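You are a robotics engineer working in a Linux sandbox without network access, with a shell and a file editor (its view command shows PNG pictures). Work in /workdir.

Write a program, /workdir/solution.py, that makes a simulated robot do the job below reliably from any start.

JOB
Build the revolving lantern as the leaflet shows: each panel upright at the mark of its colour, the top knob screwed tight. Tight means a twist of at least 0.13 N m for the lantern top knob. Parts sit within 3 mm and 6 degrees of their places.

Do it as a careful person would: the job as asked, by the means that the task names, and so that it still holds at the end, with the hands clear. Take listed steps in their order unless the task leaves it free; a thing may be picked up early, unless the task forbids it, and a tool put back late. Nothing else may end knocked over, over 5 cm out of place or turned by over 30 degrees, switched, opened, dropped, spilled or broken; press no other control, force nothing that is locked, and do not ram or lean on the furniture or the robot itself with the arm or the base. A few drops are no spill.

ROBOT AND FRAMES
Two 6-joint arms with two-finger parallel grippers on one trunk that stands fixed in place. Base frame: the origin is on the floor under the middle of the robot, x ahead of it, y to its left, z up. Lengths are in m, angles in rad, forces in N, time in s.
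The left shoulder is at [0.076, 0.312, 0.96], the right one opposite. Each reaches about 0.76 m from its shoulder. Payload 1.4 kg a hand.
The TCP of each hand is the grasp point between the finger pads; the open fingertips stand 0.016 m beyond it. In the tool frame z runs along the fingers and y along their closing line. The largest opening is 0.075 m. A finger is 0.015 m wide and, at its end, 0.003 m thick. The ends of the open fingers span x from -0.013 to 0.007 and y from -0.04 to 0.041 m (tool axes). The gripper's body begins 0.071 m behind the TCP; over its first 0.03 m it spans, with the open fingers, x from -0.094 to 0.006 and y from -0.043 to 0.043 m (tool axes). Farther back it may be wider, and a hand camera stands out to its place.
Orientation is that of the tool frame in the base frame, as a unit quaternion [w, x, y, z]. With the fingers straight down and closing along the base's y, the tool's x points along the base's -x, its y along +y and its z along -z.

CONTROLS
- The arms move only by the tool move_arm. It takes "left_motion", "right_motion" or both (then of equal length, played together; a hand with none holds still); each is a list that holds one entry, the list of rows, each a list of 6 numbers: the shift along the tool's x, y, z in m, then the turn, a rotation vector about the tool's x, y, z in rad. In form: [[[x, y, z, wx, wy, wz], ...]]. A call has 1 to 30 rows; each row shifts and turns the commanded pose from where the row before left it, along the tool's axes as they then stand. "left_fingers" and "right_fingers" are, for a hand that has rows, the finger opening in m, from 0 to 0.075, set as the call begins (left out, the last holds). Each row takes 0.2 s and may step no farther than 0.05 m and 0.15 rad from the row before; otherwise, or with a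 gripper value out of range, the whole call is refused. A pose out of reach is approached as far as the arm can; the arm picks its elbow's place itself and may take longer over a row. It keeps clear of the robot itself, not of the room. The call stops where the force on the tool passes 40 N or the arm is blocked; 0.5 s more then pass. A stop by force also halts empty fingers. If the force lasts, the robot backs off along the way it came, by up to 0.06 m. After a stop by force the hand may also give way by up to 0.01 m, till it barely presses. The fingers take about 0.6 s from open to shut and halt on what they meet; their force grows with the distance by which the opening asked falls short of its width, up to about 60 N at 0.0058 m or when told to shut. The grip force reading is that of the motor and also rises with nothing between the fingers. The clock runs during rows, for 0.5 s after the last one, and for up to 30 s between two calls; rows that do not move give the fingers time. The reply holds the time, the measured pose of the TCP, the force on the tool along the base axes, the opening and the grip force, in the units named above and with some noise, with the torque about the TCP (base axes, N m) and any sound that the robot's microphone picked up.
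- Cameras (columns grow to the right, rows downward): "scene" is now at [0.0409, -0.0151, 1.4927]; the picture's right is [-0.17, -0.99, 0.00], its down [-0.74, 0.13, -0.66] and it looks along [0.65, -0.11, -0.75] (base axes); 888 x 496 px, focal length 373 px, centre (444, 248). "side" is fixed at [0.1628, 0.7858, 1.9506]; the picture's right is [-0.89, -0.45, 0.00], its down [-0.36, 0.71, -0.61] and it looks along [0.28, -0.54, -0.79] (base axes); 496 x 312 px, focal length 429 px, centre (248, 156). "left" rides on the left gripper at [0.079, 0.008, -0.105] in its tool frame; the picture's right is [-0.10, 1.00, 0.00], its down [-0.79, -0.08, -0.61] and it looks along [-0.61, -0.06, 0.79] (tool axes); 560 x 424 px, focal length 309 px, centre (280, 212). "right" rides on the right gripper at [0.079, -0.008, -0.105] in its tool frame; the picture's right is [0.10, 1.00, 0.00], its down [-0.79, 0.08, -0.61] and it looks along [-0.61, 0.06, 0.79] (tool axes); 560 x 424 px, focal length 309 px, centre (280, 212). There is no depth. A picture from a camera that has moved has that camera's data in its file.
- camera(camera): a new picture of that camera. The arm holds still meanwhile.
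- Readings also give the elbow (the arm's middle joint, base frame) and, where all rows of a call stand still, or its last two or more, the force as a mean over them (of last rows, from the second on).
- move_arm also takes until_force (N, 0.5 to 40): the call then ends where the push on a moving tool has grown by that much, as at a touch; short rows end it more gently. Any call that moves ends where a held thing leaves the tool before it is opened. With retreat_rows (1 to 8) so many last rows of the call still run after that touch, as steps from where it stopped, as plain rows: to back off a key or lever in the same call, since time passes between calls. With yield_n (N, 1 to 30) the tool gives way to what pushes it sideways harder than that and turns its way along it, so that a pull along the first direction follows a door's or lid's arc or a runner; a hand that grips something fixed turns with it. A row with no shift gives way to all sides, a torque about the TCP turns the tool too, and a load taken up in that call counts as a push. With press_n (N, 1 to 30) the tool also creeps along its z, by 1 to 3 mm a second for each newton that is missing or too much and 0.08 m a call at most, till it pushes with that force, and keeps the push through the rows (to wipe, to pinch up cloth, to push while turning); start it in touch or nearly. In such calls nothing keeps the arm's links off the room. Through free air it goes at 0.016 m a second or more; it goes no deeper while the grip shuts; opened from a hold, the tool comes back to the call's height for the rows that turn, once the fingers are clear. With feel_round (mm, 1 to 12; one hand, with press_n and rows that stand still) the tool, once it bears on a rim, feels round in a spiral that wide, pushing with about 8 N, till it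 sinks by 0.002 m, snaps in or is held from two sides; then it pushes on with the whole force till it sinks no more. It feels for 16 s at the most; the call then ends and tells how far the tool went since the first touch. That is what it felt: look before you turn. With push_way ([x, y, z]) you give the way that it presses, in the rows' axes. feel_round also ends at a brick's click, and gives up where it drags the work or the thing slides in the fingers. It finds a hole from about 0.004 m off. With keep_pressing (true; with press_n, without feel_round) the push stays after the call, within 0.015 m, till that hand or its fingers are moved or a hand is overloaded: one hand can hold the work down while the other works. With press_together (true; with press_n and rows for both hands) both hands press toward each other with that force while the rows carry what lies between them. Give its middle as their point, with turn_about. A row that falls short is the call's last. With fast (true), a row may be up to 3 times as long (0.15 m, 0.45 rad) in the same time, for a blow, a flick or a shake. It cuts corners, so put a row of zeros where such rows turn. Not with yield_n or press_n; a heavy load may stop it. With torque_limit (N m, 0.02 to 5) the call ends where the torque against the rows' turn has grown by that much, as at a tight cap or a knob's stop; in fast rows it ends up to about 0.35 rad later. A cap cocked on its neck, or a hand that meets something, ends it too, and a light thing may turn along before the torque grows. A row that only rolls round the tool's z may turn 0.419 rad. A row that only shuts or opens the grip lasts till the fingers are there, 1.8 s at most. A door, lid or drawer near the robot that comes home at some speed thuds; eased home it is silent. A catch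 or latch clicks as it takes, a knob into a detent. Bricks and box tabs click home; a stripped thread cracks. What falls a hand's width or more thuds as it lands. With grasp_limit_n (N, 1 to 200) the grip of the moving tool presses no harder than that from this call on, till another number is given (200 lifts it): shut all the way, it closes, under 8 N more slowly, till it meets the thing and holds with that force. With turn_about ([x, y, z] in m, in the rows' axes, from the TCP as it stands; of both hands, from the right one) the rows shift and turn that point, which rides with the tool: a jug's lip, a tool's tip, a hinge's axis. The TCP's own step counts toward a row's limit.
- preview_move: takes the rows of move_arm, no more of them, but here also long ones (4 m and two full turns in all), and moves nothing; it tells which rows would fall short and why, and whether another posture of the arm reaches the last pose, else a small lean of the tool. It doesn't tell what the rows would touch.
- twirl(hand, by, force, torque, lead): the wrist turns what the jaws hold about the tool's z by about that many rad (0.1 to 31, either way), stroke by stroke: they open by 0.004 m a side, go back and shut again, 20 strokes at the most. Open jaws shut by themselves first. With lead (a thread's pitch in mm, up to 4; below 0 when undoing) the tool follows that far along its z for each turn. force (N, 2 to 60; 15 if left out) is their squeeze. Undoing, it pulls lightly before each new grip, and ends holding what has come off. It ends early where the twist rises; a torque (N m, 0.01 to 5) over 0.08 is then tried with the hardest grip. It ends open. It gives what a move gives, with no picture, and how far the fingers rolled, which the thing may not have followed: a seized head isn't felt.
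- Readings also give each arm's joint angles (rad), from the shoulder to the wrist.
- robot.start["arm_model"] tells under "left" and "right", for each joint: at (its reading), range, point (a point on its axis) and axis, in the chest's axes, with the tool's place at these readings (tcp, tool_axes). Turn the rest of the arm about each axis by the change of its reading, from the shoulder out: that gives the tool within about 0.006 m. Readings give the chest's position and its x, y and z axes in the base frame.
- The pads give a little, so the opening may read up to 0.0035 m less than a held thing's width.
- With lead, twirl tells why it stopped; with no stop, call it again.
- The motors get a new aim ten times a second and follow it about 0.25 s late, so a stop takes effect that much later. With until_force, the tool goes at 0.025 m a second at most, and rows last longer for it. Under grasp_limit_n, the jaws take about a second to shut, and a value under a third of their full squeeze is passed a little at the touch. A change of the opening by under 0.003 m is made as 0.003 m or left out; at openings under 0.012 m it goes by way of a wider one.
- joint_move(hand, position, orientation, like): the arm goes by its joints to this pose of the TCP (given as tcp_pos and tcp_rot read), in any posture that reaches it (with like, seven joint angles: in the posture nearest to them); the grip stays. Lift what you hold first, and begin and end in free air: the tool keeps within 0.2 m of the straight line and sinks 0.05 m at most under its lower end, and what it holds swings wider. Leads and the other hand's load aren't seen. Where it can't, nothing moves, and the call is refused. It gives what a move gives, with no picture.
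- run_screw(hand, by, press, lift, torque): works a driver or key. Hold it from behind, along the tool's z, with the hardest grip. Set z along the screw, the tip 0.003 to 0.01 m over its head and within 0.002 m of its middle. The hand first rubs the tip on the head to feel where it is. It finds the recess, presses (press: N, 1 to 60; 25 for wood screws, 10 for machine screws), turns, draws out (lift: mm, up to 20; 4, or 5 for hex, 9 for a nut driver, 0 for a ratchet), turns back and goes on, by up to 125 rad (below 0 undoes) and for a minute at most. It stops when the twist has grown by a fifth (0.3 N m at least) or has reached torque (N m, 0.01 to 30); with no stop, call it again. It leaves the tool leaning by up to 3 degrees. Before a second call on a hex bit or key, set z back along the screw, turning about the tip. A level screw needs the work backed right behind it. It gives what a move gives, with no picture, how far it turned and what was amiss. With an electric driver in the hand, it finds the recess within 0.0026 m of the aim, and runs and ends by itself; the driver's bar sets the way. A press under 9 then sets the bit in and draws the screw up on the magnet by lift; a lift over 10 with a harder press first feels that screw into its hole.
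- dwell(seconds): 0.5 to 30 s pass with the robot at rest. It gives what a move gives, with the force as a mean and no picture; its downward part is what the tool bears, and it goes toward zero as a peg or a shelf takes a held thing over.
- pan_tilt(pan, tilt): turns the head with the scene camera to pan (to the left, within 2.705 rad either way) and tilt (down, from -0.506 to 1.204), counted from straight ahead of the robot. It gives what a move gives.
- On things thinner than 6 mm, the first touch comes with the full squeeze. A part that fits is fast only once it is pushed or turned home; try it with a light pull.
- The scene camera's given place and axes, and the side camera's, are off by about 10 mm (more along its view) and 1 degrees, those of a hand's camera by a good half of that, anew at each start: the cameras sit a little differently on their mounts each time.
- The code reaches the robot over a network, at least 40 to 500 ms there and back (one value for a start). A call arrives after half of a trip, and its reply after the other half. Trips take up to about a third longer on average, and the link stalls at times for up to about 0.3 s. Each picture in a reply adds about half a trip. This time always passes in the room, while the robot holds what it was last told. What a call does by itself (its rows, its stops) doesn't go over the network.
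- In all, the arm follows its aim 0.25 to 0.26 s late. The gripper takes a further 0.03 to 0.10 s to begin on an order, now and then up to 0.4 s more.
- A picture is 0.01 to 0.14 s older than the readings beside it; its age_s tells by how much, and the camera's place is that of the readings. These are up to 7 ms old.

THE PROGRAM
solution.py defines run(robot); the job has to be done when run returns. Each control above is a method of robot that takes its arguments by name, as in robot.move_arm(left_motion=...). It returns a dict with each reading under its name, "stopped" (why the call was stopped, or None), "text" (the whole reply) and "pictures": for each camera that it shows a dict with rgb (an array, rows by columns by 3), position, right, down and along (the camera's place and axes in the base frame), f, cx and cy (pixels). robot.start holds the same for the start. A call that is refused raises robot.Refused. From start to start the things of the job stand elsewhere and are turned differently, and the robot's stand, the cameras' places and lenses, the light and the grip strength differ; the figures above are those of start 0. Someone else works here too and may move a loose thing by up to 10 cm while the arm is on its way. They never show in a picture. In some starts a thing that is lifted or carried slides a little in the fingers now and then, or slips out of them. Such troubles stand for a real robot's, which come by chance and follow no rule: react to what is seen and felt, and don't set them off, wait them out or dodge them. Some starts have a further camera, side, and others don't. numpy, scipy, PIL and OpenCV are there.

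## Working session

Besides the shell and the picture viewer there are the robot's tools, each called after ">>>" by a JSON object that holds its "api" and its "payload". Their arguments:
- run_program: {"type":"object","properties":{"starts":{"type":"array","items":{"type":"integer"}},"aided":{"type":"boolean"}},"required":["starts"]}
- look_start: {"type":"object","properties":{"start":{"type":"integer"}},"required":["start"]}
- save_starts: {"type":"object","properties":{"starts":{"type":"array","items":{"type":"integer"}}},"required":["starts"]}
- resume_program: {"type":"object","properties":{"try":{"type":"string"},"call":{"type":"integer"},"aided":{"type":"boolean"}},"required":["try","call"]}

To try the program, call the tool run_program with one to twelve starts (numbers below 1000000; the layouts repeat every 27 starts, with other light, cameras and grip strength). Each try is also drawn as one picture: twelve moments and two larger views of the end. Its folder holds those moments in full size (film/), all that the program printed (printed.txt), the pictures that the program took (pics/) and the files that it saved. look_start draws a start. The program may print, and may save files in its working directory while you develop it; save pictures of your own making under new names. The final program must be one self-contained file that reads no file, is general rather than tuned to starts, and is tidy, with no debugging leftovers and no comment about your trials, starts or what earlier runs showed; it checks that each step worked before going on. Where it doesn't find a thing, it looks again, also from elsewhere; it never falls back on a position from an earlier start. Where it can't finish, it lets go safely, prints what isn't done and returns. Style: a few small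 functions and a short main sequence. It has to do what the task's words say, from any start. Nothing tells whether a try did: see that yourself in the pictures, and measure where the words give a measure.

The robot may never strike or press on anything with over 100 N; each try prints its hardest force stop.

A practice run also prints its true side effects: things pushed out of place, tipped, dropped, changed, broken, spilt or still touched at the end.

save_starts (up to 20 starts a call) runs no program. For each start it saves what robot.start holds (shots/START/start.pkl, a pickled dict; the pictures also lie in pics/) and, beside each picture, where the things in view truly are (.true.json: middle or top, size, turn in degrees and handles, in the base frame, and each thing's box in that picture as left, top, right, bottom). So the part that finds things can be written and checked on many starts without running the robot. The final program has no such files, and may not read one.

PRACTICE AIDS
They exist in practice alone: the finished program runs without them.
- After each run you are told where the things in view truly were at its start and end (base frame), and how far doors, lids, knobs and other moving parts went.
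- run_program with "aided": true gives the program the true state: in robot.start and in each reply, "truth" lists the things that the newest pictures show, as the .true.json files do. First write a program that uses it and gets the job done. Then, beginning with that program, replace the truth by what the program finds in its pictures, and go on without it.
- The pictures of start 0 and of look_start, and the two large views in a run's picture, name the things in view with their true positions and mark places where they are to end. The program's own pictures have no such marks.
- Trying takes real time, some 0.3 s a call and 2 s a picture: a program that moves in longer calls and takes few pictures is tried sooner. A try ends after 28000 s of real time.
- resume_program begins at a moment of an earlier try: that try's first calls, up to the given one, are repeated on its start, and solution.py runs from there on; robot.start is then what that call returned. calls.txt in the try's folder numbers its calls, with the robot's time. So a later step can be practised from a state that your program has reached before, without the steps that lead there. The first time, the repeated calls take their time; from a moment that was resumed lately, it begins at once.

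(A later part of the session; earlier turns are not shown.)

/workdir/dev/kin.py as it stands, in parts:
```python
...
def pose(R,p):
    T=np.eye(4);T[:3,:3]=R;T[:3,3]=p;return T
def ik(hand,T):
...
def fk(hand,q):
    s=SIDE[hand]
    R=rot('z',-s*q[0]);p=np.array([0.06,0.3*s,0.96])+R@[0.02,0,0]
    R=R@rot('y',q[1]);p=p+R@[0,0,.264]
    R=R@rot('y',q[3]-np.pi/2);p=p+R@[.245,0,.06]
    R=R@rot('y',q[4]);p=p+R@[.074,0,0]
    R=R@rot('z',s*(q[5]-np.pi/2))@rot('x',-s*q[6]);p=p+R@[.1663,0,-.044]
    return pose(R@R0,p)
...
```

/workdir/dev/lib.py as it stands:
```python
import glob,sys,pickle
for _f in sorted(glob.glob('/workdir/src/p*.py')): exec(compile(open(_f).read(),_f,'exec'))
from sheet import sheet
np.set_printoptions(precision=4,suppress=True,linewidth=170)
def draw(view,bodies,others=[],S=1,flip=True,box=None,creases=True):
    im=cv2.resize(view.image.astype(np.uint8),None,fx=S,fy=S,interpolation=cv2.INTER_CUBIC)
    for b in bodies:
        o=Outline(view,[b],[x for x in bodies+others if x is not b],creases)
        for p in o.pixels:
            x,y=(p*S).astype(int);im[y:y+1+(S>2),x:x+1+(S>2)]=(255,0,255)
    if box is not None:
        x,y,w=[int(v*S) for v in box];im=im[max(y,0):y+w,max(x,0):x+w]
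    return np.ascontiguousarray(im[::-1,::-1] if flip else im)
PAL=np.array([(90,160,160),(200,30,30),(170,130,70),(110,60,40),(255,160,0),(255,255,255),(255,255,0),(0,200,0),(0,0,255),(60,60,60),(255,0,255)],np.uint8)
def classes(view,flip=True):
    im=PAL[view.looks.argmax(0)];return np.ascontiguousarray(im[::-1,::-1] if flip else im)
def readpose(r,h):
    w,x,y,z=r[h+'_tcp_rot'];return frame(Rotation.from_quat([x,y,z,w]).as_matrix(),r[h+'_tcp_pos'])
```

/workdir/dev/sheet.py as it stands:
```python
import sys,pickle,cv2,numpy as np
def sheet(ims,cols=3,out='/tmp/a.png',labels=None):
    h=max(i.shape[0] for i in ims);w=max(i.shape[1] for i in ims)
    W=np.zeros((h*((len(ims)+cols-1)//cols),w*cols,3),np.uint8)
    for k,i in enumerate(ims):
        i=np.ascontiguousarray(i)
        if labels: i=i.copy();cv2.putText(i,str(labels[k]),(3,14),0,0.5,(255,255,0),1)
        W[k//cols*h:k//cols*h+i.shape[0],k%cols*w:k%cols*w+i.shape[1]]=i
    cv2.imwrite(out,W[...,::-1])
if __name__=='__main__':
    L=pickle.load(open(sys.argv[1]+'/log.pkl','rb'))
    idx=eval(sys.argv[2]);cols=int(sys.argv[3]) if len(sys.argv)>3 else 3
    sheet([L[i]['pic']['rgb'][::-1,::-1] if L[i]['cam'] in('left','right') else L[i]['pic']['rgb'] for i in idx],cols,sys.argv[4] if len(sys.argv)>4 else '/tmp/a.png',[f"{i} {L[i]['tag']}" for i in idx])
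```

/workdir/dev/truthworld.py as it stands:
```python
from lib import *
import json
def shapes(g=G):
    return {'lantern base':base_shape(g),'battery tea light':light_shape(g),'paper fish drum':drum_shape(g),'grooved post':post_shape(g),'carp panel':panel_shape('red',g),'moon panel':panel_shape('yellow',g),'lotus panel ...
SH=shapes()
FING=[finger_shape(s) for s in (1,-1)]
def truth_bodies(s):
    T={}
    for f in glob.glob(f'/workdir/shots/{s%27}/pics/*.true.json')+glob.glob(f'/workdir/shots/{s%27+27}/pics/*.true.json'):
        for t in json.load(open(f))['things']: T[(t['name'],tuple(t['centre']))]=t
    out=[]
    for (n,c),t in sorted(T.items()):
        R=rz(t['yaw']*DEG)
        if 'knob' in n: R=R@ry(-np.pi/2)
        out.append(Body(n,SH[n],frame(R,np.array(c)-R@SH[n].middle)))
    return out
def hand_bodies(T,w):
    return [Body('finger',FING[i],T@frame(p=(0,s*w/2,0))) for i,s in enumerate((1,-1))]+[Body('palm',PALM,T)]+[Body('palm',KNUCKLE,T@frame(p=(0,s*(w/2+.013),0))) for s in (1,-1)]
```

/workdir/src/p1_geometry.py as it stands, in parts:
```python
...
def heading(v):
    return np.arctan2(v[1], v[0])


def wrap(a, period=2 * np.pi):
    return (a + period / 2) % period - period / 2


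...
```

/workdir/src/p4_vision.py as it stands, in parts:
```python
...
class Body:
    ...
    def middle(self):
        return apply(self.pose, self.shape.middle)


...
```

```bash
cd /workdir; cat > /tmp/an.py <<'EOF'
import sys;sys.path.insert(0,'/workdir/dev')
from kin import *
import pickle
np.set_printoptions(precision=1,suppress=True,linewidth=170)
R=pickle.load(open(f'runs/006_start{sys.argv[1]}/rec.pkl','rb'))
J=[0,1,3,4,5,6];prev=None
for r in R:
    qc=ik('right',r['cmd'])[J];qr=ik('right',r['read'])[J]
    print(f"{r['tag']:10s}",'err mrad',(qr-qc)*1e3,'moved',(qr-prev)*1e3 if prev is not None else '','mm',(r['read']-r['cmd'])[:3,3]*1e3,np.array(r['f']) if r['tag'][0] in 'tspu' else '')
    prev=qr
print(R[5]['q'],R[5]['read'])
EOF
python3 /tmp/an.py 0
```

```text
arrive     err mrad [-5.4 -7.8 11.9 -6.5 -1.4 -3.8] moved  mm [-0.1 -2.1 -0.2] 
j0 0.03    err mrad [ -1.9  -9.3  19.3 -12.    0.5  -1.4] moved [33.4 -1.5  7.4 -5.5  2.   2.4] mm [-0.8 -1.4 -1.5] 
j0 0.034   err mrad [ -1.7 -11.1  20.8 -14.   -0.9   0.9] moved [ 4.2 -1.8  1.4 -2.1 -1.4  2.3] mm [-0.8 -1.  -1.3] 
j0 0.024   err mrad [  2.3  -9.   17.8 -12.7   1.1  -3.1] moved [-6.   2.  -2.9  1.4  1.9 -4. ] mm [-1.  -0.1 -1.3] 
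j0 0.014   err mrad [-1.9 -6.3 16.8 -9.  -2.4 -2.8] moved [-14.3   2.7  -1.1   3.6  -3.5   0.3] mm [-1.1 -1.1 -1.8] 
j0 0.0     err mrad [ 1.5 -3.1  9.3 -8.7 -1.4 -5.1] moved [-10.6   3.3  -7.5   0.4   1.   -2.3] mm [-0.2  0.5 -1.3] 
j0 -0.03   err mrad [ 5.6 -2.7  3.3 -2.5  0.5 -1.9] moved [-25.9   0.3  -6.    6.2   1.9   3.2] mm [-1.   1.5  0.1] 
j0 -0.034  err mrad [ 5.  -0.2  1.6 -0.9  1.9 -2.6] moved [-4.5  2.5 -1.7  1.6  1.5 -0.7] mm [-0.7  1.1 -0.3] 
j0 0       err mrad [-1.1  0.5  3.8 -3.8  1.9 -1.4] moved [27.9  0.7  2.2 -2.8 -0.   1.2] mm [ 0.5 -0.6 -1.1] 
j1 0.03    err mrad [-3.8 -0.4 -4.2  5.2 -1.7 -2.2] moved [-2.7 29.1 -8.   9.  -3.6 -0.8] mm [ 0.2 -1.2  1.3] 
j1 0.034   err mrad [-0.8 -4.2 -4.9  4.2  0.7 -1.1] moved [ 3.   0.3 -0.7 -1.   2.4  1.1] mm [ 0.2 -0.4  2.6] 
j1 0.024   err mrad [-1.3  4.8 -4.2  4.5  0.7 -1.6] moved [-0.5 -1.   0.7  0.3  0.  -0.5] mm [ 0.3 -0.6 -0.5] 
j1 0.014   err mrad [-1.4 12.8 -7.6  5.6 -0.2 -1.8] moved [-0.1 -2.1 -3.4  1.1 -0.9 -0.1] mm [ 0.8 -0.2 -2.3] 
j1 0.0     err mrad [ 0.1  0.4  7.5 -5.4  1.4 -0.2] moved [  1.5 -26.4  15.1 -11.    1.6   1.6] mm [-0.1 -0.3 -1.9] 
j1 -0.03   err mrad [-3.   5.1  4.2  0.3  1.1 -1.4] moved [ -3.1 -25.3  -3.3   5.7  -0.3  -1.2] mm [ 0.  -1.5 -2.5] 
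j1 -0.034  err mrad [-2.6  6.6  5.   1.5 -0.8 -2.9] moved [ 0.5 -2.6  0.8  1.2 -1.9 -1.4] mm [-0.5 -1.3 -3.1] 
j1 0       err mrad [  0.3 -14.3   8.4  -2.3   0.1  -2. ] moved [ 2.8 13.1  3.4 -3.9  0.9  0.9] mm [-1.4 -0.8  2.8] 
j3 0.03    err mrad [ 1.8  2.9 -3.4  4.1  1.6 -2.9] moved [ 1.5 17.2 18.2  6.4  1.6 -0.9] mm [-0.3  0.1 -0. ] 
j3 0.034   err mrad [ 1.9  1.3  0.5 -0.4  1.1 -0.3] moved [ 0.2 -1.6  7.9 -4.4 -0.6  2.6] mm [-0.2  0.4 -0.5] 
j3 0.024   err mrad [ 2.9  3.   2.3 -0.1  0.6  0.1] moved [ 0.9  1.7 -8.2  0.2 -0.4  0.4] mm [-0.8  0.6 -1.4] 
j3 0.014   err mrad [ 1.2  1.9  5.1 -0.1  0.8 -1. ] moved [-1.6 -1.1 -7.2  0.   0.1 -1.1] mm [-1.  -0.3 -1.6] 
j3 0.0     err mrad [ 1.1  3.2 -0.4  3.5  0.4 -1.1] moved [ -0.1   1.3 -19.5   3.6  -0.3  -0.1] mm [-0.7 -0.1 -0.8] 
j3 -0.03   err mrad [-1.6  7.1 -8.9  5.2  0.7  0. ] moved [ -2.7   3.9 -38.5   1.6   0.3   1.2] mm [ 1.  -0.2 -0.3] 
j3 -0.034  err mrad [ 0.7  5.9 -3.5  2.5 -0.7 -1.5] moved [ 2.3 -1.2  1.4 -2.6 -1.4 -1.6] mm [ 0.1  0.4 -1.1] 
j3 0       err mrad [-0.6  6.4 -5.5  1.  -0.5 -0.9] moved [-1.2  0.5 32.  -1.5  0.2  0.7] mm [ 1.   0.4 -0.9] 
j4 0.03    err mrad [-1.9  4.3 -1.  -0.9 -2.2 -2.2] moved [-1.3 -2.1  4.5 28.1 -1.7 -1.3] mm [ 0.7 -0.1 -1.2] 
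j4 0.034   err mrad [-0.4  5.7 -1.6 -0.8  0.7 -2.6] moved [ 1.5  1.4 -0.6  4.1  2.9 -0.4] mm [ 0.8  0.  -1.5] 
j4 0.024   err mrad [ 1.5  2.5  3.9 -3.2  1.2 -1.2] moved [  1.9  -3.2   5.5 -12.4   0.5   1.4] mm [-0.1  0.2 -1.7] 
j4 0.014   err mrad [3.  0.7 4.8 1.3 0.7 0.3] moved [ 1.5 -1.8  1.  -5.5 -0.5  1.5] mm [-1.6  0.2 -1.1] 
j4 0.0     err mrad [ 0.4  2.2  1.8  1.8 -1.5 -1.8] moved [ -2.6   1.5  -3.  -13.5  -2.2  -2.1] mm [-0.8 -0.1 -1. ] 
j4 -0.03   err mrad [ 3.1  3.8  0.1  7.7  0.7 -1.6] moved [  2.7   1.6  -1.7 -24.1   2.2   0.3] mm [-2.  -0.1 -1. ] 
j4 -0.034  err mrad [ 1.6 -0.3  5.4 -0.2 -0.7 -3. ] moved [ -1.5  -4.2   5.3 -11.8  -1.4  -1.5] mm [-1.2 -0.  -1. ] 
j4 0       err mrad [ 4.1  3.7  0.5  2.1  0.4 -0.6] moved [ 2.5  4.  -4.9 36.3  1.1  2.5] mm [-1.1  0.9 -1.2] 
j5 0.03    err mrad [-1.1  1.2  5.8 -4.4 -3.8 -3.3] moved [-5.2 -2.5  5.3 -6.5 25.8 -2.7] mm [-0.2  0.  -1.8] 
j5 0.034   err mrad [ 1.   0.7  7.5 -6.1 -9.8 -1.7] moved [ 2.1 -0.4  1.7 -1.7 -1.9  1.6] mm [-1.   1.6 -2.1] 
j5 0.024   err mrad [ 1.3  3.5  4.1 -1.6 -0.8 -1.4] moved [ 0.3  2.8 -3.4  4.5 -1.   0.3] mm [-0.6  0.3 -2.1] 
j5 0.014   err mrad [ 2.7  1.5  6.1 -4.5  5.9 -2. ] moved [ 1.4 -2.   2.  -2.9 -3.4 -0.6] mm [-0.  -0.2 -1.9] 
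j5 0.0     err mrad [ 1.9  4.4  0.6  0.9  6.7 -2.7] moved [ -0.8   2.9  -5.5   5.4 -13.1  -0.8] mm [ 0.1 -0.6 -1.5] 
j5 -0.03   err mrad [ 0.5  2.4  4.5 -2.8  6.2  0.1] moved [ -1.5  -1.9   3.9  -3.7 -30.5   2.9] mm [ 0.3 -0.8 -1.9] 
j5 -0.034  err mrad [ 3.8  2.1 -1.2  2.1  6.3 -0.9] moved [ 3.3 -0.3 -5.7  4.9 -3.9 -1. ] mm [-0.3  0.1 -0.4] 
j5 0       err mrad [-0.1  2.7 -4.2  0.  -5.8 -2.3] moved [-3.9  0.6 -3.1 -2.1 21.9 -1.4] mm [0.4 1.2 0. ] 
j6 0.03    err mrad [-1.3  4.2 -8.5  4.7 -6.3 -8.8] moved [-1.3  1.5 -4.3  4.6 -0.5 23.5] mm [0.5 0.5 0.6] 
j6 0.034   err mrad [ -1.1   3.5  -7.1   4.   -6.3 -10.6] moved [ 0.3 -0.7  1.4 -0.7 -0.   2.2] mm [0.4 0.5 0.5] 
j6 0.024   err mrad [ 3.7  6.3 -9.4  7.  -1.1 -2.2] moved [ 4.7  2.7 -2.3  3.   5.3 -1.6] mm [-0.3  1.4  0.2] 
j6 0.014   err mrad [ 0.7  5.8 -4.6  2.7 -1.   4.8] moved [-3.  -0.5  4.8 -4.3  0.  -3. ] mm [ 0.1  0.8 -0.8] 
j6 0.0     err mrad [ 1.3  3.8 -0.9 -1.  -0.5  4.8] moved [  0.6  -1.9   3.7  -3.7   0.5 -14. ] mm [ 0.1  0.9 -1.1] 
j6 -0.03   err mrad [ 1.1  3.  -0.2 -1.4 -2.4  3.6] moved [ -0.2  -0.8   0.7  -0.4  -1.9 -31.2] mm [-0.1  1.  -1. ] 
j6 -0.034  err mrad [ 0.3  2.6  0.7 -1.9 -2.4  6.8] moved [-0.8 -0.3  0.9 -0.6  0.  -0.8] mm [-0.1  0.9 -1.1] 
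j6 0       err mrad [ 2.   3.5  5.1 -0.8 -2.  -2.7] moved [ 1.7  0.8  4.3  1.1  0.4 24.5] mm [-1.1  0.4 -2.2] 
rand       err mrad [ 2.  -5.9 11.2 -2.4 -5.2  6.8] moved [ 20.7  40.  -72.1  52.7  23.6 -22.6] mm [-2.5  0.7 -0.5] 
wait       err mrad [ 1.2 -4.6  8.8 -1.8 -7.1  6.1] moved [-0.8  1.3 -2.4  0.7 -1.9 -0.8] mm [-2.2  0.9 -0.4] 
rand       err mrad [-0.4  3.   9.2 -3.1  3.4  0.8] moved [ 12.5 -19.8  80.3 -22.8 -60.5  17.2] mm [-0.6 -1.2 -2.9] 
rand       err mrad [-1.1 -8.8 18.4 -2.8 -6.1 -5.8] moved [-64.4   2.2 -10.  -79.4  19.3   3.6] mm [-3.2 -1.3 -1. ] 
rand       err mrad [-5.8 -2.9  8.5  2.1 -4.6 -2.3] moved [   7.7   47.6 -155.   -61.5    6.4  -22.3] mm [-1.2 -2.5 -1. ] 
rand       err mrad [-5.2  6.4 -1.8 -4.5 -1.3 -8.5] moved [ 30.  -55.3  85.7  84.  136.3  58. ] mm [ 2.4 -1.  -1.9] 
wait       err mrad [-4.3  8.1 -3.  -3.1 -1.9 -9.4] moved [ 0.8  1.7 -1.2  1.4 -0.6 -1. ] mm [ 2.2 -0.7 -2.2] 
rand       err mrad [ 1.   7.2 -1.9 -5.1  4.9  8.5] moved [  32.2  -44.8   77.8   27.2 -189.4  -61.9] mm [ 1.6  0.9 -2.1] 
rand       err mrad [ 2.2  9.5 -1.3 -1.3 -1.6 -4.4] moved [-42.8 -23.6  -3.7  -0.7  36.7  63.7] mm [ 0.5  1.2 -2.8] 
rand       err mrad [-4.8  4.8 -7.7  4.9 -3.8  0.2] moved [ 50.7  71.3  31.8 -26.   80.9 -95.3] mm [ 1.  -0.6  0.2] 
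rand       err mrad [-5.2  9.5  4.4 -2.4  3.5 -4.4] moved [  1.  -15.7 -50.6  26.1 -29.1   0.7] mm [ 1.4 -2.2 -4.1] 
wait       err mrad [-3.1 10.   3.1 -3.   6.  -4.9] moved [ 2.1  0.5 -1.3 -0.6  2.4 -0.4] mm [ 1.6 -1.7 -4. ] 
rand       err mrad [ 3.5 -2.6 -2.8 -2.   3.9 -3.9] moved [-114.7    0.5   27.    43.3 -117.4   75.2] mm [0.7 0.7 1.2] 
rand       err mrad [ 2.1  2.2 10.8 -6.6 -7.6  4.8] moved [138.5 -25.   44.7 -34.9 141.2 -27.3] mm [-1.8  1.4 -3.2] 
rand       err mrad [ 5.6 -7.4  3.2  1.   5.6  5.7] moved [-158.9    1.7   -6.3    4.  -138.4  -50. ] mm [-1.6  0.6  1.7] 
arrive     err mrad [  5.7 -14.5  19.2  -5.1   3.3  -3.5] moved [-235.5  165.4 -135.3 -689.7  105.5   83.9] mm [-3.3  1.7  1.1] 
j0 0.03    err mrad [ -3.6 -12.4  17.2  -6.8  -1.   -4.8] moved [20.7  2.1 -1.9 -1.6 -4.3 -1.3] mm [-1.7 -2.4  0.9] 
j0 0.034   err mrad [ -1.9 -12.4  18.4  -7.8   1.1  -3.9] moved [ 5.6 -0.   1.2 -1.   2.   0.8] mm [-1.8 -1.8  0.6] 
j0 0.024   err mrad [ 1.2 -8.1 12.5 -3.6  0.7 -4.2] moved [-6.9  4.3 -6.   4.1 -0.4 -0.2] mm [-1.9 -0.1  0.1] 
j0 0.014   err mrad [ 3.5 -3.8  3.1  1.6  3.1 -2.2] moved [-7.7  4.3 -9.4  5.2  2.4  2. ] mm [-1.2  1.   0.7] 
j0 0.0     err mrad [ 3.3 -2.8  3.7 -1.6  1.3 -1. ] moved [-14.2   1.    0.6  -3.1  -1.8   1.2] mm [-0.7  1.4  0.3] 
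j0 -0.03   err mrad [ 1.9 -5.1  9.5 -6.3  1.3 -3.1] moved [-31.4  -2.3   5.8  -4.8   0.1  -2. ] mm [-0.7  0.5 -0.1] 
j0 -0.034  err mrad [ 3.2 -0.9 -4.4  5.1  0.8 -1.4] moved [ -2.7   4.2 -13.9  11.5  -0.5   1.7] mm [-0.5  1.4  1.5] 
j0 0       err mrad [-3.1 -2.1 12.2 -6.5  1.5  1.1] moved [ 27.7  -1.1  16.6 -11.7   0.7   2.5] mm [-0.7 -2.  -2.6] 
j1 0.03    err mrad [ -1.3 -14.3  11.   -4.5   1.6  -0.9] moved [ 1.8 17.8 -1.3  2.1  0.1 -1.9] mm [-1.1 -1.2  3.9] 
j1 0.034   err mrad [ -2.5 -10.7   9.9  -2.3   0.8   0.6] moved [-1.2  7.6 -1.1  2.2 -0.8  1.5] mm [-1.2 -1.7  2.2] 
j1 0.024   err mrad [-1.7 -2.   5.   1.6 -0.3 -4.7] moved [ 0.8 -1.3 -4.9  3.8 -1.1 -5.3] mm [-1.2 -1.3 -0.9] 
j1 0.014   err mrad [-2.2  3.9  4.2 -1.8  1.9  0.2] moved [-0.4 -4.1 -0.8 -3.4  2.2  4.9] mm [-0.2 -1.5 -3.3] 
j1 0.0     err mrad [-1.2  9.6 -1.8  2.2  0.3 -2.7] moved [ 1.  -8.2 -6.1  4.1 -1.6 -3. ] mm [ 0.1 -0.8 -4.5] 
j1 -0.03   err mrad [ 0.3  9.8 -3.1  3.8  4.2 -1.5] moved [  1.5 -29.8  -1.3   1.5   3.9   1.2] mm [ 0.1 -0.6 -4.3] 
j1 -0.034  err mrad [ 1.3 11.3 -0.2  1.5  5.6  1.2] moved [ 1.  -2.6  2.9 -2.3  1.4  2.7] mm [ 0.  -0.2 -5.8] 
j1 0       err mrad [-0.4 -7.9  2.   3.4  2.4 -1. ] moved [-1.8 14.8  2.2  1.9 -3.3 -2.1] mm [-1.1 -0.9  3. ] 
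j3 0.03    err mrad [  2.1  -5.   13.7 -10.2   2.4   0.4] moved [  2.6   3.   41.7 -13.6   0.    1.4] mm [-0.8  0.6 -1.3] 
j3 0.034   err mrad [ 2.4 -1.4  9.7 -9.2  4.1  0.4] moved [ 0.2  3.6  0.   1.   1.7 -0. ] mm [-0.1  0.6 -1.8] 
j3 0.024   err mrad [ 3.  -0.9 -2.1  5.6  3.1  1.1] moved [  0.7   0.5 -21.8  14.8  -1.    0.7] mm [-1.   0.9  0.6] 
j3 0.014   err mrad [ 2.2  0.2  6.7 -0.5  3.2  0. ] moved [-0.9  1.  -1.2 -6.1  0.1 -1.1] mm [-1.4  0.3 -2.4] 
j3 0.0     err mrad [ 3.6  0.7  4.7 -2.   5.4  0.1] moved [  1.5   0.5 -16.   -1.5   2.3   0.1] mm [-0.7  0.9 -1.8] 
j3 -0.03   err mrad [ 0.9 -3.1 18.6 -5.4  0.8  0.2] moved [ -2.7  -3.8 -16.1  -3.5  -4.7   0.1] mm [-2.5 -0.1 -4.5] 
j3 -0.034  err mrad [ 1.7  2.7 -0.   5.2  1.8  0.5] moved [  0.8   5.8 -22.7  10.6   1.    0.3] mm [-1.2  0.4 -1.9] 
j3 0       err mrad [ 1.6  1.2 -0.5  0.3  0.7 -0.5] moved [-0.1 -1.4 33.5 -4.8 -1.1 -1. ] mm [-0.1  0.7 -0.5] 
j4 0.03    err mrad [ 0.9 -0.2  3.6 -2.9  2.1  1.4] moved [-0.6 -1.5  4.1 26.7  1.5  1.9] mm [-0.1  0.2 -0.8] 
j4 0.034   err mrad [ 1.2  1.9 -4.6  5.5  1.7  2. ] moved [ 0.2  2.1 -8.2 12.4 -0.4  0.6] mm [-0.3  0.4  0.1] 
j4 0.024   err mrad [ 2.5  2.9 -8.1  7.8  2.8  0.7] moved [ 1.3  1.  -3.4 -7.6  1.1 -1.4] mm [-0.2  0.8  0.6] 
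j4 0.014   err mrad [ 2.4 -0.1  0.4  4.2  3.5  0.2] moved [ -0.   -3.1   8.5 -13.7   0.7  -0.5] mm [-1.1  0.5 -0.5] 
j4 0.0     err mrad [ 2.2  1.7 -0.4 10.7  2.   0.2] moved [-0.2  1.8 -0.9 -7.5 -1.5  0. ] mm [-2.4  0.4 -1.8] 
j4 -0.03   err mrad [ 4.3  1.4 -1.6 12.3  2.   1.2] moved [  2.1  -0.3  -1.2 -28.4  -0.1   1. ] mm [-2.7  1.5 -1.5] 
j4 -0.034  err mrad [-0.2  1.8 -2.2  8.2  1.3  0.8] moved [-4.5  0.3 -0.6 -8.  -0.7 -0.3] mm [-1.3 -0.5 -1. ] 
j4 0       err mrad [ 3.4 -0.6 11.7 -7.3  3.5  0.7] moved [ 3.6 -2.3 14.  18.4  2.2 -0.1] mm [-1.   1.1 -3.1] 
j5 0.03    err mrad [ 0.9  0.1 11.1 -2.8 -2.4  1.3] moved [-2.5  0.6 -0.6  4.6 24.2  0.6] mm [-1.8  0.6 -3.7] 
j5 0.034   err mrad [-0.2  1.  10.  -2.6 -7.   0.4] moved [-1.2  0.9 -1.1  0.1 -0.7 -1. ] mm [-1.6  0.8 -3.8] 
j5 0.024   err mrad [ 2.7  1.5  6.6 -0.2  3.4 -1.2] moved [ 2.9  0.5 -3.4  2.4  0.4 -1.6] mm [-1.4  0.5 -3.1] 
j5 0.014   err mrad [ 1.2  2.1  2.6  4.3  4.2 -1.9] moved [-1.4  0.6 -4.   4.5 -9.2 -0.6] mm [-1.4 -0.4 -2.4] 
j5 0.0     err mrad [-1.6  3.3 -0.   4.2  0.8 -1.4] moved [ -2.8   1.2  -2.6  -0.1 -17.4   0.5] mm [-0.7 -1.2 -2.1] 
j5 -0.03   err mrad [ 0.5  1.2 -1.6  5.   1.8 -2.9] moved [  2.1  -2.1  -1.6   0.7 -29.   -1.5] mm [-0.7 -0.3 -0.5] 
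j5 -0.034  err mrad [ 1.   1.2 -1.   4.5  8.  -3.1] moved [ 0.5  0.   0.6 -0.5  2.2 -0.2] mm [-0.6 -1.  -0.7] 
j5 0       err mrad [ 1.   3.3 -4.6  6.5 -4.4 -1.3] moved [-0.   2.1 -3.6  2.  21.6  1.8] mm [-0.7  1.1 -0.7] 
j6 0.03    err mrad [-0.7  2.  -0.7  0.5 -3.8 -1.9] moved [-1.7 -1.3  3.9 -6.   0.6 29.4] mm [ 0.   0.2 -0.8] 
j6 0.034   err mrad [ 1.8  2.6 -0.2 -0.6 -3.6 -7.7] moved [ 2.5  0.6  0.5 -1.1  0.2 -1.8] mm [-0.1  1.2 -1.2] 
j6 0.024   err mrad [ 1.1  3.9 -4.4  5.4  2.1  2.1] moved [-0.7  1.3 -4.2  6.   5.7 -0.2] mm [-0.3  0.3 -1. ] 
j6 0.014   err mrad [ 3.   4.1 -9.8  6.3  1.8  7.6] moved [ 1.9  0.2 -5.4  0.9 -0.3 -4.5] mm [0.3 1.7 0.7] 
j6 0.0     err mrad [ 1.4  0.3 -1.3  1.8 -0.1  3.8] moved [ -1.5  -3.8   8.5  -4.6  -1.9 -17.8] mm [-0.3  0.9  0.1] 
j6 -0.03   err mrad [ 1.   1.6  6.8 -4.2  1.2  5.9] moved [ -0.4   1.3   8.1  -6.    1.3 -27.9] mm [-0.5  0.5 -2.8] 
j6 -0.034  err mrad [ 1.3  1.2  7.9 -4.8  1.3 10.1] moved [ 0.2 -0.4  1.1 -0.7  0.1  0.2] mm [-0.7  0.8 -2.9] 
j6 0       err mrad [ 3.7  0.8  9.5 -2.7  2.6 -0.8] moved [ 2.5 -0.4  1.6  2.2  1.3 23.1] mm [-1.6  1.2 -3.5] 
rand       err mrad [ 0.9 -5.1 -1.4  4.2  1.  -2.5] moved [ 50.2  34.8 -11.   33.6  26.5  50.9] mm [-0.6  0.   2.7] 
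wait       err mrad [ 0.5 -2.9 -4.7  7.4 -1.9 -4. ] moved [-0.4  2.2 -3.2  3.2 -2.9 -1.4] mm [-0.7  0.2  2.4] 
rand       err mrad [ 3.   9.  -0.6  3.1  5.3  4.7] moved [ -35.2  -34.5   67.5 -166.1  -29.2  -41.9] mm [-0.7  0.8 -4.9] 
rand       err mrad [  0.8 -10.4   5.   -1.1  -2.7  -6.1] moved [-103.1    6.2   -6.   123.3   40.4   60.4] mm [-0.8  0.5  3.6] 
rand       err mrad [ 0.7  7.  -2.9  0.5  5.7  6.3] moved [108.4 -55.1  45.6   2.5 -73.  -52.1] mm [ 0.6 -0.2 -2.5] 
rand       err mrad [ 3.1 -8.7 11.8  4.6  0.4  3.6] moved [-32.   88.  -89.7 -32.1  64.1 -73.4] mm [-3.7  1.1 -0.1] 
wait       err mrad [ 3.2 -9.1 12.2  4.7  0.4  3.6] moved [ 0.  -0.5  0.4  0.1  0.   0. ] mm [-3.8  1.1 -0. ] 
rand       err mrad [  0.3 -10.7   4.4   1.2  -3.7   1.2] moved [  48.6   38.8 -156.6   76.4  120.6   -0.4] mm [-1.3  0.6  3.9] 
rand       err mrad [ 2.9  4.6  0.4  7.1  2.2 -3.9] moved [-112.4  -40.8  113.7  -52.  -115.    30.6] mm [-1.7  0.8 -3.3] 
rand       err mrad [ -1.6  -5.8  27.1 -12.1   3.    2. ] moved [ 87.3 -56.4  37.9 -55.4 -30.8 -37.3] mm [-2.4 -1.8 -5.5] 
rand       err mrad [ 4.  -1.4  3.2 -2.5  6.6 -2.2] moved [-76.7 102.4  -8.   97.3 -22.1  49.5] mm [-0.2  0.9 -0.1] 
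wait       err mrad [ 4.4 -2.5  1.3 -1.4  6.4 -3.8] moved [ 0.4 -1.1 -1.9  1.1 -0.2 -1.6] mm [-0.   1.1  1. ] 
rand       err mrad [-1.  16.6 -6.6  3.4  9.1  1.6] moved [ 85.7 -51.3  45.3 -61.3 -35.4 -34.9] mm [ 0.9 -1.8 -6.5] 
rand       err mrad [-1.2 -4.3  5.1  7.7 -5.2 -5.4] moved [-49.2  59.8 -28.6 -88.5  49.  101. ] mm [-2.7 -0.5 -0.4] 
rand       err mrad [-4.4  1.   6.9 -8.7 -5.  -0.2] moved [   6.  -130.1   34.1  151.7  118.7  -36.2] mm [ 0.8 -1.3 -2.1] 
above      err mrad [ 2.2 -2.4 -2.4  2.   0.5 -1.8] moved [-782.2   10.3  619.7  -65.2 -122.9 -639.6] mm [1.1 0.  1.3] 
touch      err mrad [0. 0. 0. 0. 0. 0.] moved [  -2.8   98.5   40.7 -139.2   -0.     1.2] mm [0. 0. 0.] [ 2.2 -1.4  0.3]
still      err mrad [ 0.6 -1.4  2.1 -0.7  0.   0.6] moved [ 0.6 -1.4  2.1 -0.7  0.   0.6] mm [-0.2  0.4  0.1] [ 1.1 -1.4  0. ]
still      err mrad [ 0.6 -1.4  2.1 -0.7  0.   0.6] moved [0. 0. 0. 0. 0. 0.] mm [-0.2  0.4  0.1] [ 1.2 -1.2  0.2]
press      err mrad [  1.4 -12.4  -1.1  13.4   0.   -0.6] moved [ 0.8  1.4 -0.5 -0.9 -0.  -1.2] mm [0.1 0.5 4.7] [ 0.6 -0.3  4.4]
press      err mrad [ -0.6 -23.7  -2.6  26.3  -0.   -0.6] moved [-2.   1.3  0.7 -2.  -0.  -0. ] mm [-0.4  0.   9.1] [-1.3  1.3  7.4]
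press      err mrad [  0.6 -34.5  -6.7  42.9   1.1   0.6] moved [ 1.2  2.  -2.3  1.9  1.2  1.2] mm [-0.2  0.2 13.9] [-1.3  2.1  7.6]
press      err mrad [  2.3 -47.8  -6.6  54.9   2.8   2.3] moved [ 1.7 -0.3  1.7 -2.5  1.6  1.6] mm [ 0.   0.5 18.7] [-2.4  1.7 11. ]
unpress    err mrad [  2.1 -35.7  -5.6  41.8   2.8   2.1] moved [-0.2 -0.8 -0.5  1.4 -0.  -0.2] mm [ 0.   0.4 14.1] [-0.7  0.8  9.2]
unpress    err mrad [  1.5 -23.5  -4.   28.1   2.8   3.5] moved [-0.6 -0.7 -0.3  1.   0.   1.4] mm [-0.1  0.3  9.4] [-1.2  0.7  4.7]
unpress    err mrad [  2.2 -12.5  -0.3  13.3   2.8   2.2] moved [ 0.7 -1.6  1.5  0.1 -0.  -1.3] mm [-0.2  0.6  4.7] [0.4 0.2 3.5]
unpress    err mrad [ 0.9 -1.2  2.2 -0.5  2.8  2.9] moved [-1.3 -1.1 -0.1  1.1 -0.   0.7] mm [-0.5  0.3  0.1] [ 4.  -1.7  0.1]
unpress    err mrad [-0.2  8.7  5.6 -6.6  3.   1.8] moved [-1.1 -2.2  0.4  9.1  0.2 -1.1] mm [-2.3  1.  -3.9] [-2.   2.5 -0.8]
unpress    err mrad [ 2.3  5.2  8.  -7.1  1.8  2.3] moved [  2.5 -15.4  -1.   14.8  -1.2   0.5] mm [-1.7  1.9 -3.2] [ 2.  -0.5 -1.5]
unpress    err mrad [ 2.   4.2 12.9 -8.2  1.3  2. ] moved [ -0.3 -12.8   1.1  14.4  -0.5  -0.3] mm [-2.9  2.7 -3.7] [ 0.1  0.6 -1.7]
up         err mrad [  5.5   7.7  12.6 -11.4   1.3   5.5] moved [   3.5 -100.   -58.6  158.7   -0.     3.5] mm [-1.3  3.2 -5.2] [-0.9 -0.1 -2.1]
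[0.518, 0.463, 0.0, 1.216, 1.457, 1.569, -0.012] [[-0.9 -0.5  0.   0.4]
 [-0.5  0.9  0.  -0.1]
 [-0.   0.  -1.   1. ]
 [ 0.   0.   0.   1. ]]
```

```bash
cd /workdir; cat > /tmp/an.py <<'EOF'
import sys;sys.path.insert(0,'/workdir/dev')
from kin import *
import pickle
np.set_printoptions(precision=1,suppress=True,linewidth=170,floatmode='fixed')
J=[0,1,3,4,5,6]
for s in (0,2,3):
    R=pickle.load(open(f'runs/006_start{s}/rec.pkl','rb'))
    prev=None;E=[];D=[];K=[]
    for r in R:
        qc=ik('right',r['cmd'])[J];qr=np.array(r['q'])[J]
        K.append(np.r_[(fk('right',r['q'])-r['read'])[:3,3]*1e3,Ro.from_matrix(fk('right',r['q'])[:3,:3].T@r['read'][:3,:3]).as_rotvec()*1e3])
        if s==2 and len(K)<50: print(f"{r['tag']:10s}",'err mrad',(qr-qc)*1e3,'moved',(qr-prev)*1e3 if prev is not None else '','mm',(r['read']-r['cmd'])[:3,3]*1e3)
        if r['tag']=='rand': E.append(qr-qc);D.append(qr-prev)
        prev=qr
    E=np.array(E)*1e3;D=np.array(D)*1e3
    print('fk-read',np.mean(K,0),np.std(K,0))
    for j in range(6):
        m=abs(D[:,j])>8
        A=np.c_[np.ones(m.sum()),np.sign(D[m,j])];c=np.linalg.lstsq(A,E[m,j],rcond=None)[0]
        print(s,j,c,'res',np.std(E[m,j]-A@c).round(1))
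EOF
python3 /tmp/an.py
```

```text
fk-read [-0.0 -0.0  0.0  0.1 -0.2 -0.2] [0.2 0.3 0.3 1.0 1.4 1.0]
0 0 [ 1.0 -1.5] res 2.3
0 1 [ 1.2 -5.4] res 4.9
0 2 [ 3.6 -2.3] res 8.1
0 3 [-0.6 -1.4] res 4.8
0 4 [ 0.9 -4.3] res 2.0
0 5 [ 0.0 -3.7] res 3.0
arrive     err mrad [ 1.5 -4.5  5.2 -2.3  3.2 -1.9] moved  mm [-0.7 -0.3  0.6]
j0 0.03    err mrad [-1.5 -3.5  2.2 -2.3  2.2  0.1] moved [27.0  1.0 -3.0  0.0 -1.0  2.0] mm [ 0.5 -0.6  0.9]
j0 0.034   err mrad [-2.5 -3.5  2.2 -0.3  2.2 -2.9] moved [ 3.0  0.0  0.0  2.0  0.0 -3.0] mm [ 0.4 -1.5  1.0]
j0 0.024   err mrad [ 0.5 -3.5  2.2 -0.3  2.2 -1.9] moved [-7.0  0.0  0.0  0.0  0.0  1.0] mm [-0.2 -0.2  1.1]
j0 0.014   err mrad [ 3.5 -3.5  0.2  2.7  2.2  0.1] moved [-7.0  0.0 -2.0  3.0  0.0  2.0] mm [-1.4  0.5  0.7]
j0 0.0     err mrad [ 3.5 -3.5  0.2 -0.3  3.2  0.1] moved [-14.0   0.0   0.0  -3.0   1.0   0.0] mm [-0.5  1.0  1.0]
j0 -0.03   err mrad [ 3.5  0.5  0.2 -0.3  3.2 -1.9] moved [-30.0   4.0   0.0   0.0   0.0  -2.0] mm [-0.3  0.9  0.0]
j0 -0.034  err mrad [ 4.5  0.5  0.2 -0.3  3.2 -1.9] moved [-3.0  0.0  0.0  0.0  0.0  0.0] mm [-0.5  0.8  0.0]
j0 0       err mrad [0.5 0.5 0.2 1.7 3.2 0.1] moved [30.0  0.0  0.0  2.0  0.0  2.0] mm [-0.1 -0.3  0.1]
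j1 0.03    err mrad [-3.5 -7.5  0.2 -2.3  2.2 -1.9] moved [-4.0 22.0  0.0 -4.0 -1.0 -2.0] mm [ 0.8 -1.2  1.9]
j1 0.034   err mrad [-3.5 -4.5  0.2  2.7  2.2 -1.9] moved [0.0 7.0 0.0 5.0 0.0 0.0] mm [-0.1 -1.6  1.8]
j1 0.024   err mrad [-1.5  4.5  0.2  1.7  3.2 -1.9] moved [ 2.0 -1.0  0.0 -1.0  1.0  0.0] mm [ 0.2 -1.2 -1.1]
j1 0.014   err mrad [-1.5 12.5 -1.8  2.7  2.2 -1.9] moved [ 0.0 -2.0 -2.0  1.0 -1.0  0.0] mm [ 0.2 -1.1 -3.4]
j1 0.0     err mrad [ 0.5  7.5 -1.8  1.7  2.2 -1.9] moved [  2.0 -19.0   0.0  -1.0   0.0   0.0] mm [ 0.4 -0.2 -2.2]
j1 -0.03   err mrad [-1.5  4.5  2.2 -0.3  0.2  0.1] moved [ -2.0 -33.0   4.0  -2.0  -2.0   2.0] mm [ 0.1 -0.7 -1.6]
j1 -0.034  err mrad [ 0.5  6.5  2.2 -0.3  3.2  0.1] moved [ 2.0 -2.0  0.0  0.0  3.0  0.0] mm [ 0.3 -0.3 -2.2]
j1 0       err mrad [ 0.5 -6.5  4.2 -2.3  2.2  2.1] moved [ 0.0 21.0  2.0 -2.0 -1.0  2.0] mm [-0.7 -0.2  1.2]
j3 0.03    err mrad [-1.5 -3.5  5.2 -2.3  3.2  0.1] moved [-2.0  3.0 31.0  0.0  1.0 -2.0] mm [ 0.0 -1.5  0.1]
j3 0.034   err mrad [-1.5 -1.5 -0.8 -0.3  2.2  0.1] moved [ 0.0  2.0 -2.0  2.0 -1.0  0.0] mm [ 0.4 -0.3  0.8]
j3 0.024   err mrad [ 1.5  0.5  2.2 -0.3  3.2  0.1] moved [ 3.0  2.0 -7.0  0.0  1.0  0.0] mm [-0.3 -0.2 -0.9]
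j3 0.014   err mrad [1.5 1.5 5.2 2.7 0.2 0.1] moved [ 0.0  1.0 -7.0  3.0 -3.0  0.0] mm [-1.6 -0.5 -1.7]
j3 0.0     err mrad [1.5 1.5 4.2 1.7 0.2 0.1] moved [  0.0   0.0 -15.0  -1.0   0.0   0.0] mm [-1.1 -0.3 -1.5]
j3 -0.03   err mrad [ 1.5  1.5  0.2 -2.3  2.2  0.1] moved [  0.0   0.0 -34.0  -4.0   2.0   0.0] mm [-0.2  0.3 -0.6]
j3 -0.034  err mrad [ 0.5  3.5 -3.8  2.7  2.2  0.1] moved [-1.0  2.0 -8.0  5.0  0.0  0.0] mm [ 0.3 -0.2 -0.5]
j3 0       err mrad [ 0.5  1.5  2.2 -0.3  2.2  0.1] moved [ 0.0 -2.0 40.0 -3.0  0.0  0.0] mm [-0.2 -0.0 -1.0]
j4 0.03    err mrad [  0.5   0.5   7.2 -14.3   2.2   2.1] moved [ 0.0 -1.0  5.0 16.0  0.0  2.0] mm [ 1.7  0.9 -2.0]
j4 0.034   err mrad [ 3.5 -1.5  7.2 -8.3  2.2  2.1] moved [ 3.0 -2.0  0.0 10.0  0.0  0.0] mm [ 0.3  1.0 -1.6]
j4 0.024   err mrad [ 1.5  0.5  4.2 -0.3  3.2  4.1] moved [-2.0  2.0 -3.0 -2.0  1.0  2.0] mm [-0.7 -0.4 -1.0]
j4 0.014   err mrad [0.5 0.5 4.2 2.7 0.2 2.1] moved [-1.0  0.0  0.0 -7.0 -3.0 -2.0] mm [-1.4 -0.5 -0.7]
j4 0.0     err mrad [1.5 0.5 2.2 4.7 2.2 4.1] moved [  1.0   0.0  -2.0 -12.0   2.0   2.0] mm [-1.9 -0.0 -0.6]
j4 -0.03   err mrad [ 0.5  0.5  5.2 -2.3  0.2  2.1] moved [ -1.0   0.0   3.0 -37.0  -2.0  -2.0] mm [-0.6 -0.4 -1.2]
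j4 -0.034  err mrad [-1.5  0.5  4.2  3.7  0.2  0.1] moved [-2.0  0.0 -1.0  2.0  0.0 -2.0] mm [-1.0 -1.4 -0.9]
j4 0       err mrad [ 0.5  0.5  4.2 -5.3  0.2  0.1] moved [ 2.0  0.0  0.0 25.0  0.0  0.0] mm [ 0.4  0.4 -0.8]
j5 0.03    err mrad [-1.5  0.5  2.2 -4.3 -5.8  0.1] moved [-2.0  0.0 -2.0  1.0 24.0  0.0] mm [ 0.0  0.8 -1.0]
j5 0.034   err mrad [ 0.5  0.5  4.2 -4.3 -5.8  0.1] moved [2.0 0.0 2.0 0.0 4.0 0.0] mm [-0.2  1.4 -1.1]
j5 0.024   err mrad [ 3.5  0.5  5.2 -4.3  4.2  2.1] moved [3.0 0.0 1.0 0.0 0.0 2.0] mm [-0.5  0.8 -1.6]
j5 0.014   err mrad [ 1.5  0.5  5.2 -4.3  7.2  2.1] moved [-2.0  0.0  0.0  0.0 -7.0  0.0] mm [ 0.2 -0.3 -1.6]
j5 0.0     err mrad [ 1.5  1.5  0.2 -0.3  7.2  2.1] moved [  0.0   1.0  -5.0   4.0 -14.0   0.0] mm [ 0.2 -0.3 -0.7]
j5 -0.03   err mrad [1.5 1.5 0.2 1.7 5.2 2.1] moved [  0.0   0.0   0.0   2.0 -32.0   0.0] mm [-0.0 -0.5 -0.9]
j5 -0.034  err mrad [ 1.5  1.5  4.2 -2.3  8.2  2.1] moved [ 0.0  0.0  4.0 -4.0 -1.0  0.0] mm [ 0.2 -0.4 -1.3]
j5 0       err mrad [ 3.5  3.5 -2.8  4.7  0.2  2.1] moved [ 2.0  2.0 -7.0  7.0 26.0  0.0] mm [-1.0  1.0 -0.2]
j6 0.03    err mrad [ 0.5  1.5 -2.8  2.7 -3.8 -6.9] moved [-3.0 -2.0  0.0 -2.0 -4.0 21.0] mm [-0.3  0.5  0.1]
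j6 0.034   err mrad [ 0.5  1.5 -2.8  2.7 -3.8 -5.9] moved [0.0 0.0 0.0 0.0 0.0 5.0] mm [-0.1  0.4  0.0]
j6 0.024   err mrad [ 0.5  1.5 -2.8  2.7 -3.8  2.1] moved [ 0.0  0.0  0.0  0.0  0.0 -2.0] mm [-0.3  0.9  0.0]
j6 0.014   err mrad [ 0.5  1.5 -2.8  1.7 -3.8  7.1] moved [ 0.0  0.0  0.0 -1.0  0.0 -5.0] mm [-0.2  0.9  0.1]
j6 0.0     err mrad [ 0.5  1.5 -2.8  1.7 -3.8  7.1] moved [  0.0   0.0   0.0   0.0   0.0 -14.0] mm [-0.4  1.0  0.1]
j6 -0.03   err mrad [ 0.5  1.5 -1.8  1.7 -3.8  2.1] moved [  0.0   0.0   1.0   0.0   0.0 -35.0] mm [-0.5  0.8 -0.2]
j6 -0.034  err mrad [ 0.5  1.5 -1.8  1.7 -3.8  6.1] moved [0.0 0.0 0.0 0.0 0.0 0.0] mm [-0.8  1.0 -0.4]
j6 0       err mrad [ 0.5  1.5 -1.8  1.7 -3.8 -2.9] moved [ 0.0  0.0  0.0  0.0  0.0 25.0] mm [-0.5  0.7 -0.3]
fk-read [-0.0 -0.0 -0.0  0.2 -0.1 -0.1] [0.2 0.3 0.3 0.9 1.1 1.1]
2 0 [ 1.4 -2.1] res 2.1
2 1 [ 0.4 -7.5] res 3.1
2 2 [ 4.3 -4.2] res 6.0
2 3 [-1.1 -2.9] res 4.3
2 4 [ 1.4 -4.5] res 2.3
2 5 [ 0.3 -3.4] res 2.7
fk-read [-0.0  0.0  0.0  0.2 -0.1 -0.1] [0.2 0.3 0.3 1.0 1.2 1.1]
3 0 [ 0.6 -1.6] res 2.7
3 1 [ 0.3 -4.8] res 4.5
3 2 [ 4.7 -2.5] res 9.7
3 3 [-3.7 -4.2] res 6.9
3 4 [ 1.2 -3.8] res 2.4
3 5 [ 0.4 -2.3] res 3.2
```

```bash
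cd /workdir; cat shots/0/pics/000_left.json; echo; python3 - <<'EOF'
import sys;sys.path.insert(0,'/workdir/dev')
from truthworld import *
S=pickle.load(open('shots/0/start.pkl','rb'))
print(S.keys()); p=S['pictures']['left'];print({k:v for k,v in p.items() if k!='rgb'})
print(json.load(open('shots/0/pics/000_scene.true.json'))['things'][:4])
J={'L':np.array([.06,.3]),'R':np.array([.06,-.3])}
for s in range(27):
    B={b.name:b for b in truth_bodies(s)}
    def d(n,h=None):
        m=B[n].middle[:2];ds={k:np.linalg.norm(m-j) for k,j in J.items()}
        k=h or min(ds,key=ds.get);return f"{k}{ds[k]:.2f}"
    c=B['carp panel'];ang=wrap(heading(c.pose[:3,1])-heading(c.middle[:2]-J['R']))/DEG
    k=B['lantern top knob'];jj=J[d('lantern top knob')[0]]
    print(s,'base',B['lantern base'].middle[:2],'light',d('battery tea light'),'drum',d('paper fish drum'),'knob',d('lantern top knob'),f"{wrap(heading(k.pose[:3,2])-heading(k.middle[:2]-jj))/DEG:4.0f}",'roof',d('lantern roof'),'carp',d('carp panel'),f'{ang:4.0f}','rack',B['slotted block'].middle[:2],'stand',B['post block'].middle[:2])
EOF
```

```text
{"position": [0.1658, 0.4886, 1.0666], "right": [0.0954, 0.9953, 0.0176], "down": [0.786, -0.0862, 0.6123], "along": [0.6109, -0.0446, -0.7905], "f": 309.2, "cx": 280.0, "cy": 212.0, "age_s": 0.05}
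dict_keys(['stopped', 'text', 'time_s', 'left_tcp_pos', 'left_tcp_rot', 'left_contact_force', 'left_ft_torque', 'left_gripper_width', 'left_finger_force', 'left_joint angles', 'left_elbow', 'right_tcp_pos', 'right_tcp_rot', 'right_contact_force', 'right_ft_torque', 'right_gripper_width', 'right_finger_force', 'right_joint angles', 'right_elbow', 'chest position', 'chest axes', 'head pan, tilt', 'pictures', 'arm_model'])
{'position': array([0.1658, 0.4886, 1.0666]), 'right': array([0.0954, 0.9953, 0.0176]), 'down': array([ 0.786 , -0.0862,  0.6123]), 'along': array([ 0.6109, -0.0446, -0.7905]), 'f': 309.2, 'cx': 280.0, 'cy': 212.0, 'age_s': 0.05}
[{'name': 'lantern base', 'centre': [0.485, 0.062, 0.83], 'size': [0.152, 0.152, 0.18], 'yaw': -62.0, 'tilt': 0, 'foot_top_z': [0.74, 0.92], 'box': [325, 286, 419, 378]}, {'name': 'battery tea light', 'centre': [0.353, -0.097, 0.755], 'size': [0.03, 0.03, 0.031], 'yaw': 109.0, 'tilt': 0, 'foot_top_z': [0.74, 0.771], 'box': [445, 365, 460, 382]}, {'name': 'paper fish drum', 'centre': [0.589, -0.144, 0.774], 'size': [0.08, 0.08, 0.068], 'yaw': -162.0, 'tilt': 0, 'foot_top_z': [0.74, 0.808], 'box': [435, 258, 468, 296]}, {'name': 'grooved post', 'centre': [0.438, 0.391, 0.824], 'size': [0.018, 0.018, 0.148], 'yaw': -72.0, 'tilt': 0, 'foot_top_z': [0.75, 0.898], 'box': [174, 341, 216, 380]}]
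0 base [0.485 0.062] light R0.36 drum R0.55 knob R0.42  151 roof L0.65 carp R0.49   -2 rack [ 0.477 -0.334] stand [0.46  0.323]
1 base [ 0.468 -0.008] light L0.47 drum L0.58 knob R0.62  129 roof L0.53 carp R0.46   14 rack [ 0.444 -0.246] stand [0.363 0.302]
2 base [0.463 0.077] light L0.52 drum R0.63 knob R0.52   -5 roof L0.65 carp R0.51   -8 rack [ 0.492 -0.251] stand [0.398 0.422]
3 base [0.559 0.107] light L0.44 drum R0.61 knob R0.52  -18 roof L0.54 carp R0.46   13 rack [ 0.45  -0.284] stand [0.373 0.332]
4 base [0.53  0.134] light L0.31 drum R0.58 knob R0.38   53 roof L0.46 carp R0.41  -11 rack [ 0.394 -0.247] stand [0.319 0.316]
5 base [0.492 0.013] light R0.37 drum R0.65 knob L0.71  146 roof L0.72 carp R0.53  -10 rack [ 0.511 -0.358] stand [0.448 0.282]
6 base [0.452 0.004] light L0.56 drum L0.67 knob R0.59   23 roof L0.61 carp R0.48   10 rack [ 0.461 -0.284] stand [0.475 0.255]
7 base [0.473 0.053] light L0.32 drum R0.43 knob R0.57   65 roof L0.53 carp R0.42   -8 rack [ 0.398 -0.344] stand [0.4   0.308]
8 base [0.468 0.061] light L0.57 drum R0.58 knob R0.43   66 roof L0.53 carp R0.46   -6 rack [ 0.443 -0.261] stand [0.423 0.444]
9 base [ 0.495 -0.112] light L0.46 drum R0.66 knob R0.60  104 roof L0.61 carp R0.47   24 rack [ 0.455 -0.377] stand [0.464 0.177]
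10 base [ 0.538 -0.01 ] light R0.44 drum R0.34 knob R0.50  -51 roof L0.57 carp R0.48   -8 rack [ 0.455 -0.358] stand [0.413 0.283]
11 base [0.549 0.019] light L0.31 drum R0.47 knob R0.68  101 roof L0.65 carp R0.51  -16 rack [ 0.487 -0.396] stand [0.465 0.258]
12 base [ 0.403 -0.124] light L0.53 drum R0.53 knob R0.63  117 roof L0.63 carp R0.42    6 rack [ 0.406 -0.327] stand [0.376 0.335]
13 base [ 0.497 -0.03 ] light L0.31 drum R0.68 knob R0.60  110 roof L0.59 carp R0.47  -12 rack [ 0.45  -0.261] stand [0.484 0.347]
14 base [ 0.475 -0.008] light L0.29 drum R0.38 knob R0.50  120 roof L0.54 carp R0.43   11 rack [ 0.403 -0.38 ] stand [0.334 0.273]
15 base [0.496 0.043] light L0.64 drum R0.63 knob R0.56  -51 roof L0.57 carp R0.51  -13 rack [ 0.488 -0.249] stand [0.409 0.257]
16 base [0.529 0.052] light L0.52 drum L0.67 knob R0.69  -72 roof L0.67 carp R0.53    6 rack [ 0.508 -0.23 ] stand [0.462 0.296]
17 base [ 0.498 -0.049] light L0.50 drum R0.63 knob R0.52  -73 roof L0.63 carp R0.56   16 rack [ 0.541 -0.381] stand [0.455 0.203]
18 base [0.573 0.136] light L0.42 drum R0.50 knob R0.60  -33 roof L0.52 carp R0.52   28 rack [ 0.515 -0.293] stand [0.357 0.314]
19 base [0.522 0.173] light L0.56 drum L0.27 knob R0.41  142 roof L0.51 carp R0.44  -12 rack [ 0.412 -0.21 ] stand [0.356 0.422]
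20 base [ 0.465 -0.083] light R0.58 drum R0.28 knob R0.53   77 roof L0.50 carp R0.46    4 rack [ 0.436 -0.371] stand [0.367 0.282]
21 base [ 0.498 -0.046] light R0.66 drum R0.61 knob R0.65   45 roof L0.61 carp R0.51   -2 rack [ 0.495 -0.335] stand [0.473 0.227]
22 base [0.548 0.084] light R0.47 drum R0.65 knob R0.51  -78 roof L0.62 carp R0.53   -0 rack [ 0.508 -0.242] stand [0.479 0.329]
23 base [ 0.497 -0.04 ] light L0.55 drum R0.62 knob R0.62   65 roof L0.51 carp R0.40    8 rack [ 0.382 -0.33 ] stand [0.389 0.275]
24 base [0.518 0.211] light L0.29 drum L0.25 knob L0.62 -168 roof L0.61 carp R0.50    1 rack [ 0.456 -0.151] stand [0.331 0.485]
25 base [0.482 0.002] light L0.60 drum R0.39 knob R0.59   33 roof L0.58 carp R0.50    5 rack [ 0.481 -0.325] stand [0.405 0.3  ]
26 base [ 0.54  -0.005] light L0.34 drum R0.65 knob R0.59 -144 roof L0.64 carp R0.49    6 rack [ 0.468 -0.24 ] stand [0.48  0.281]
```

```bash
cd /workdir; python3 dev/sheet.py runs/005_start1 "[11,12,15,16,19,20]" 2 /tmp/a.png
```

```text
(no output)
```

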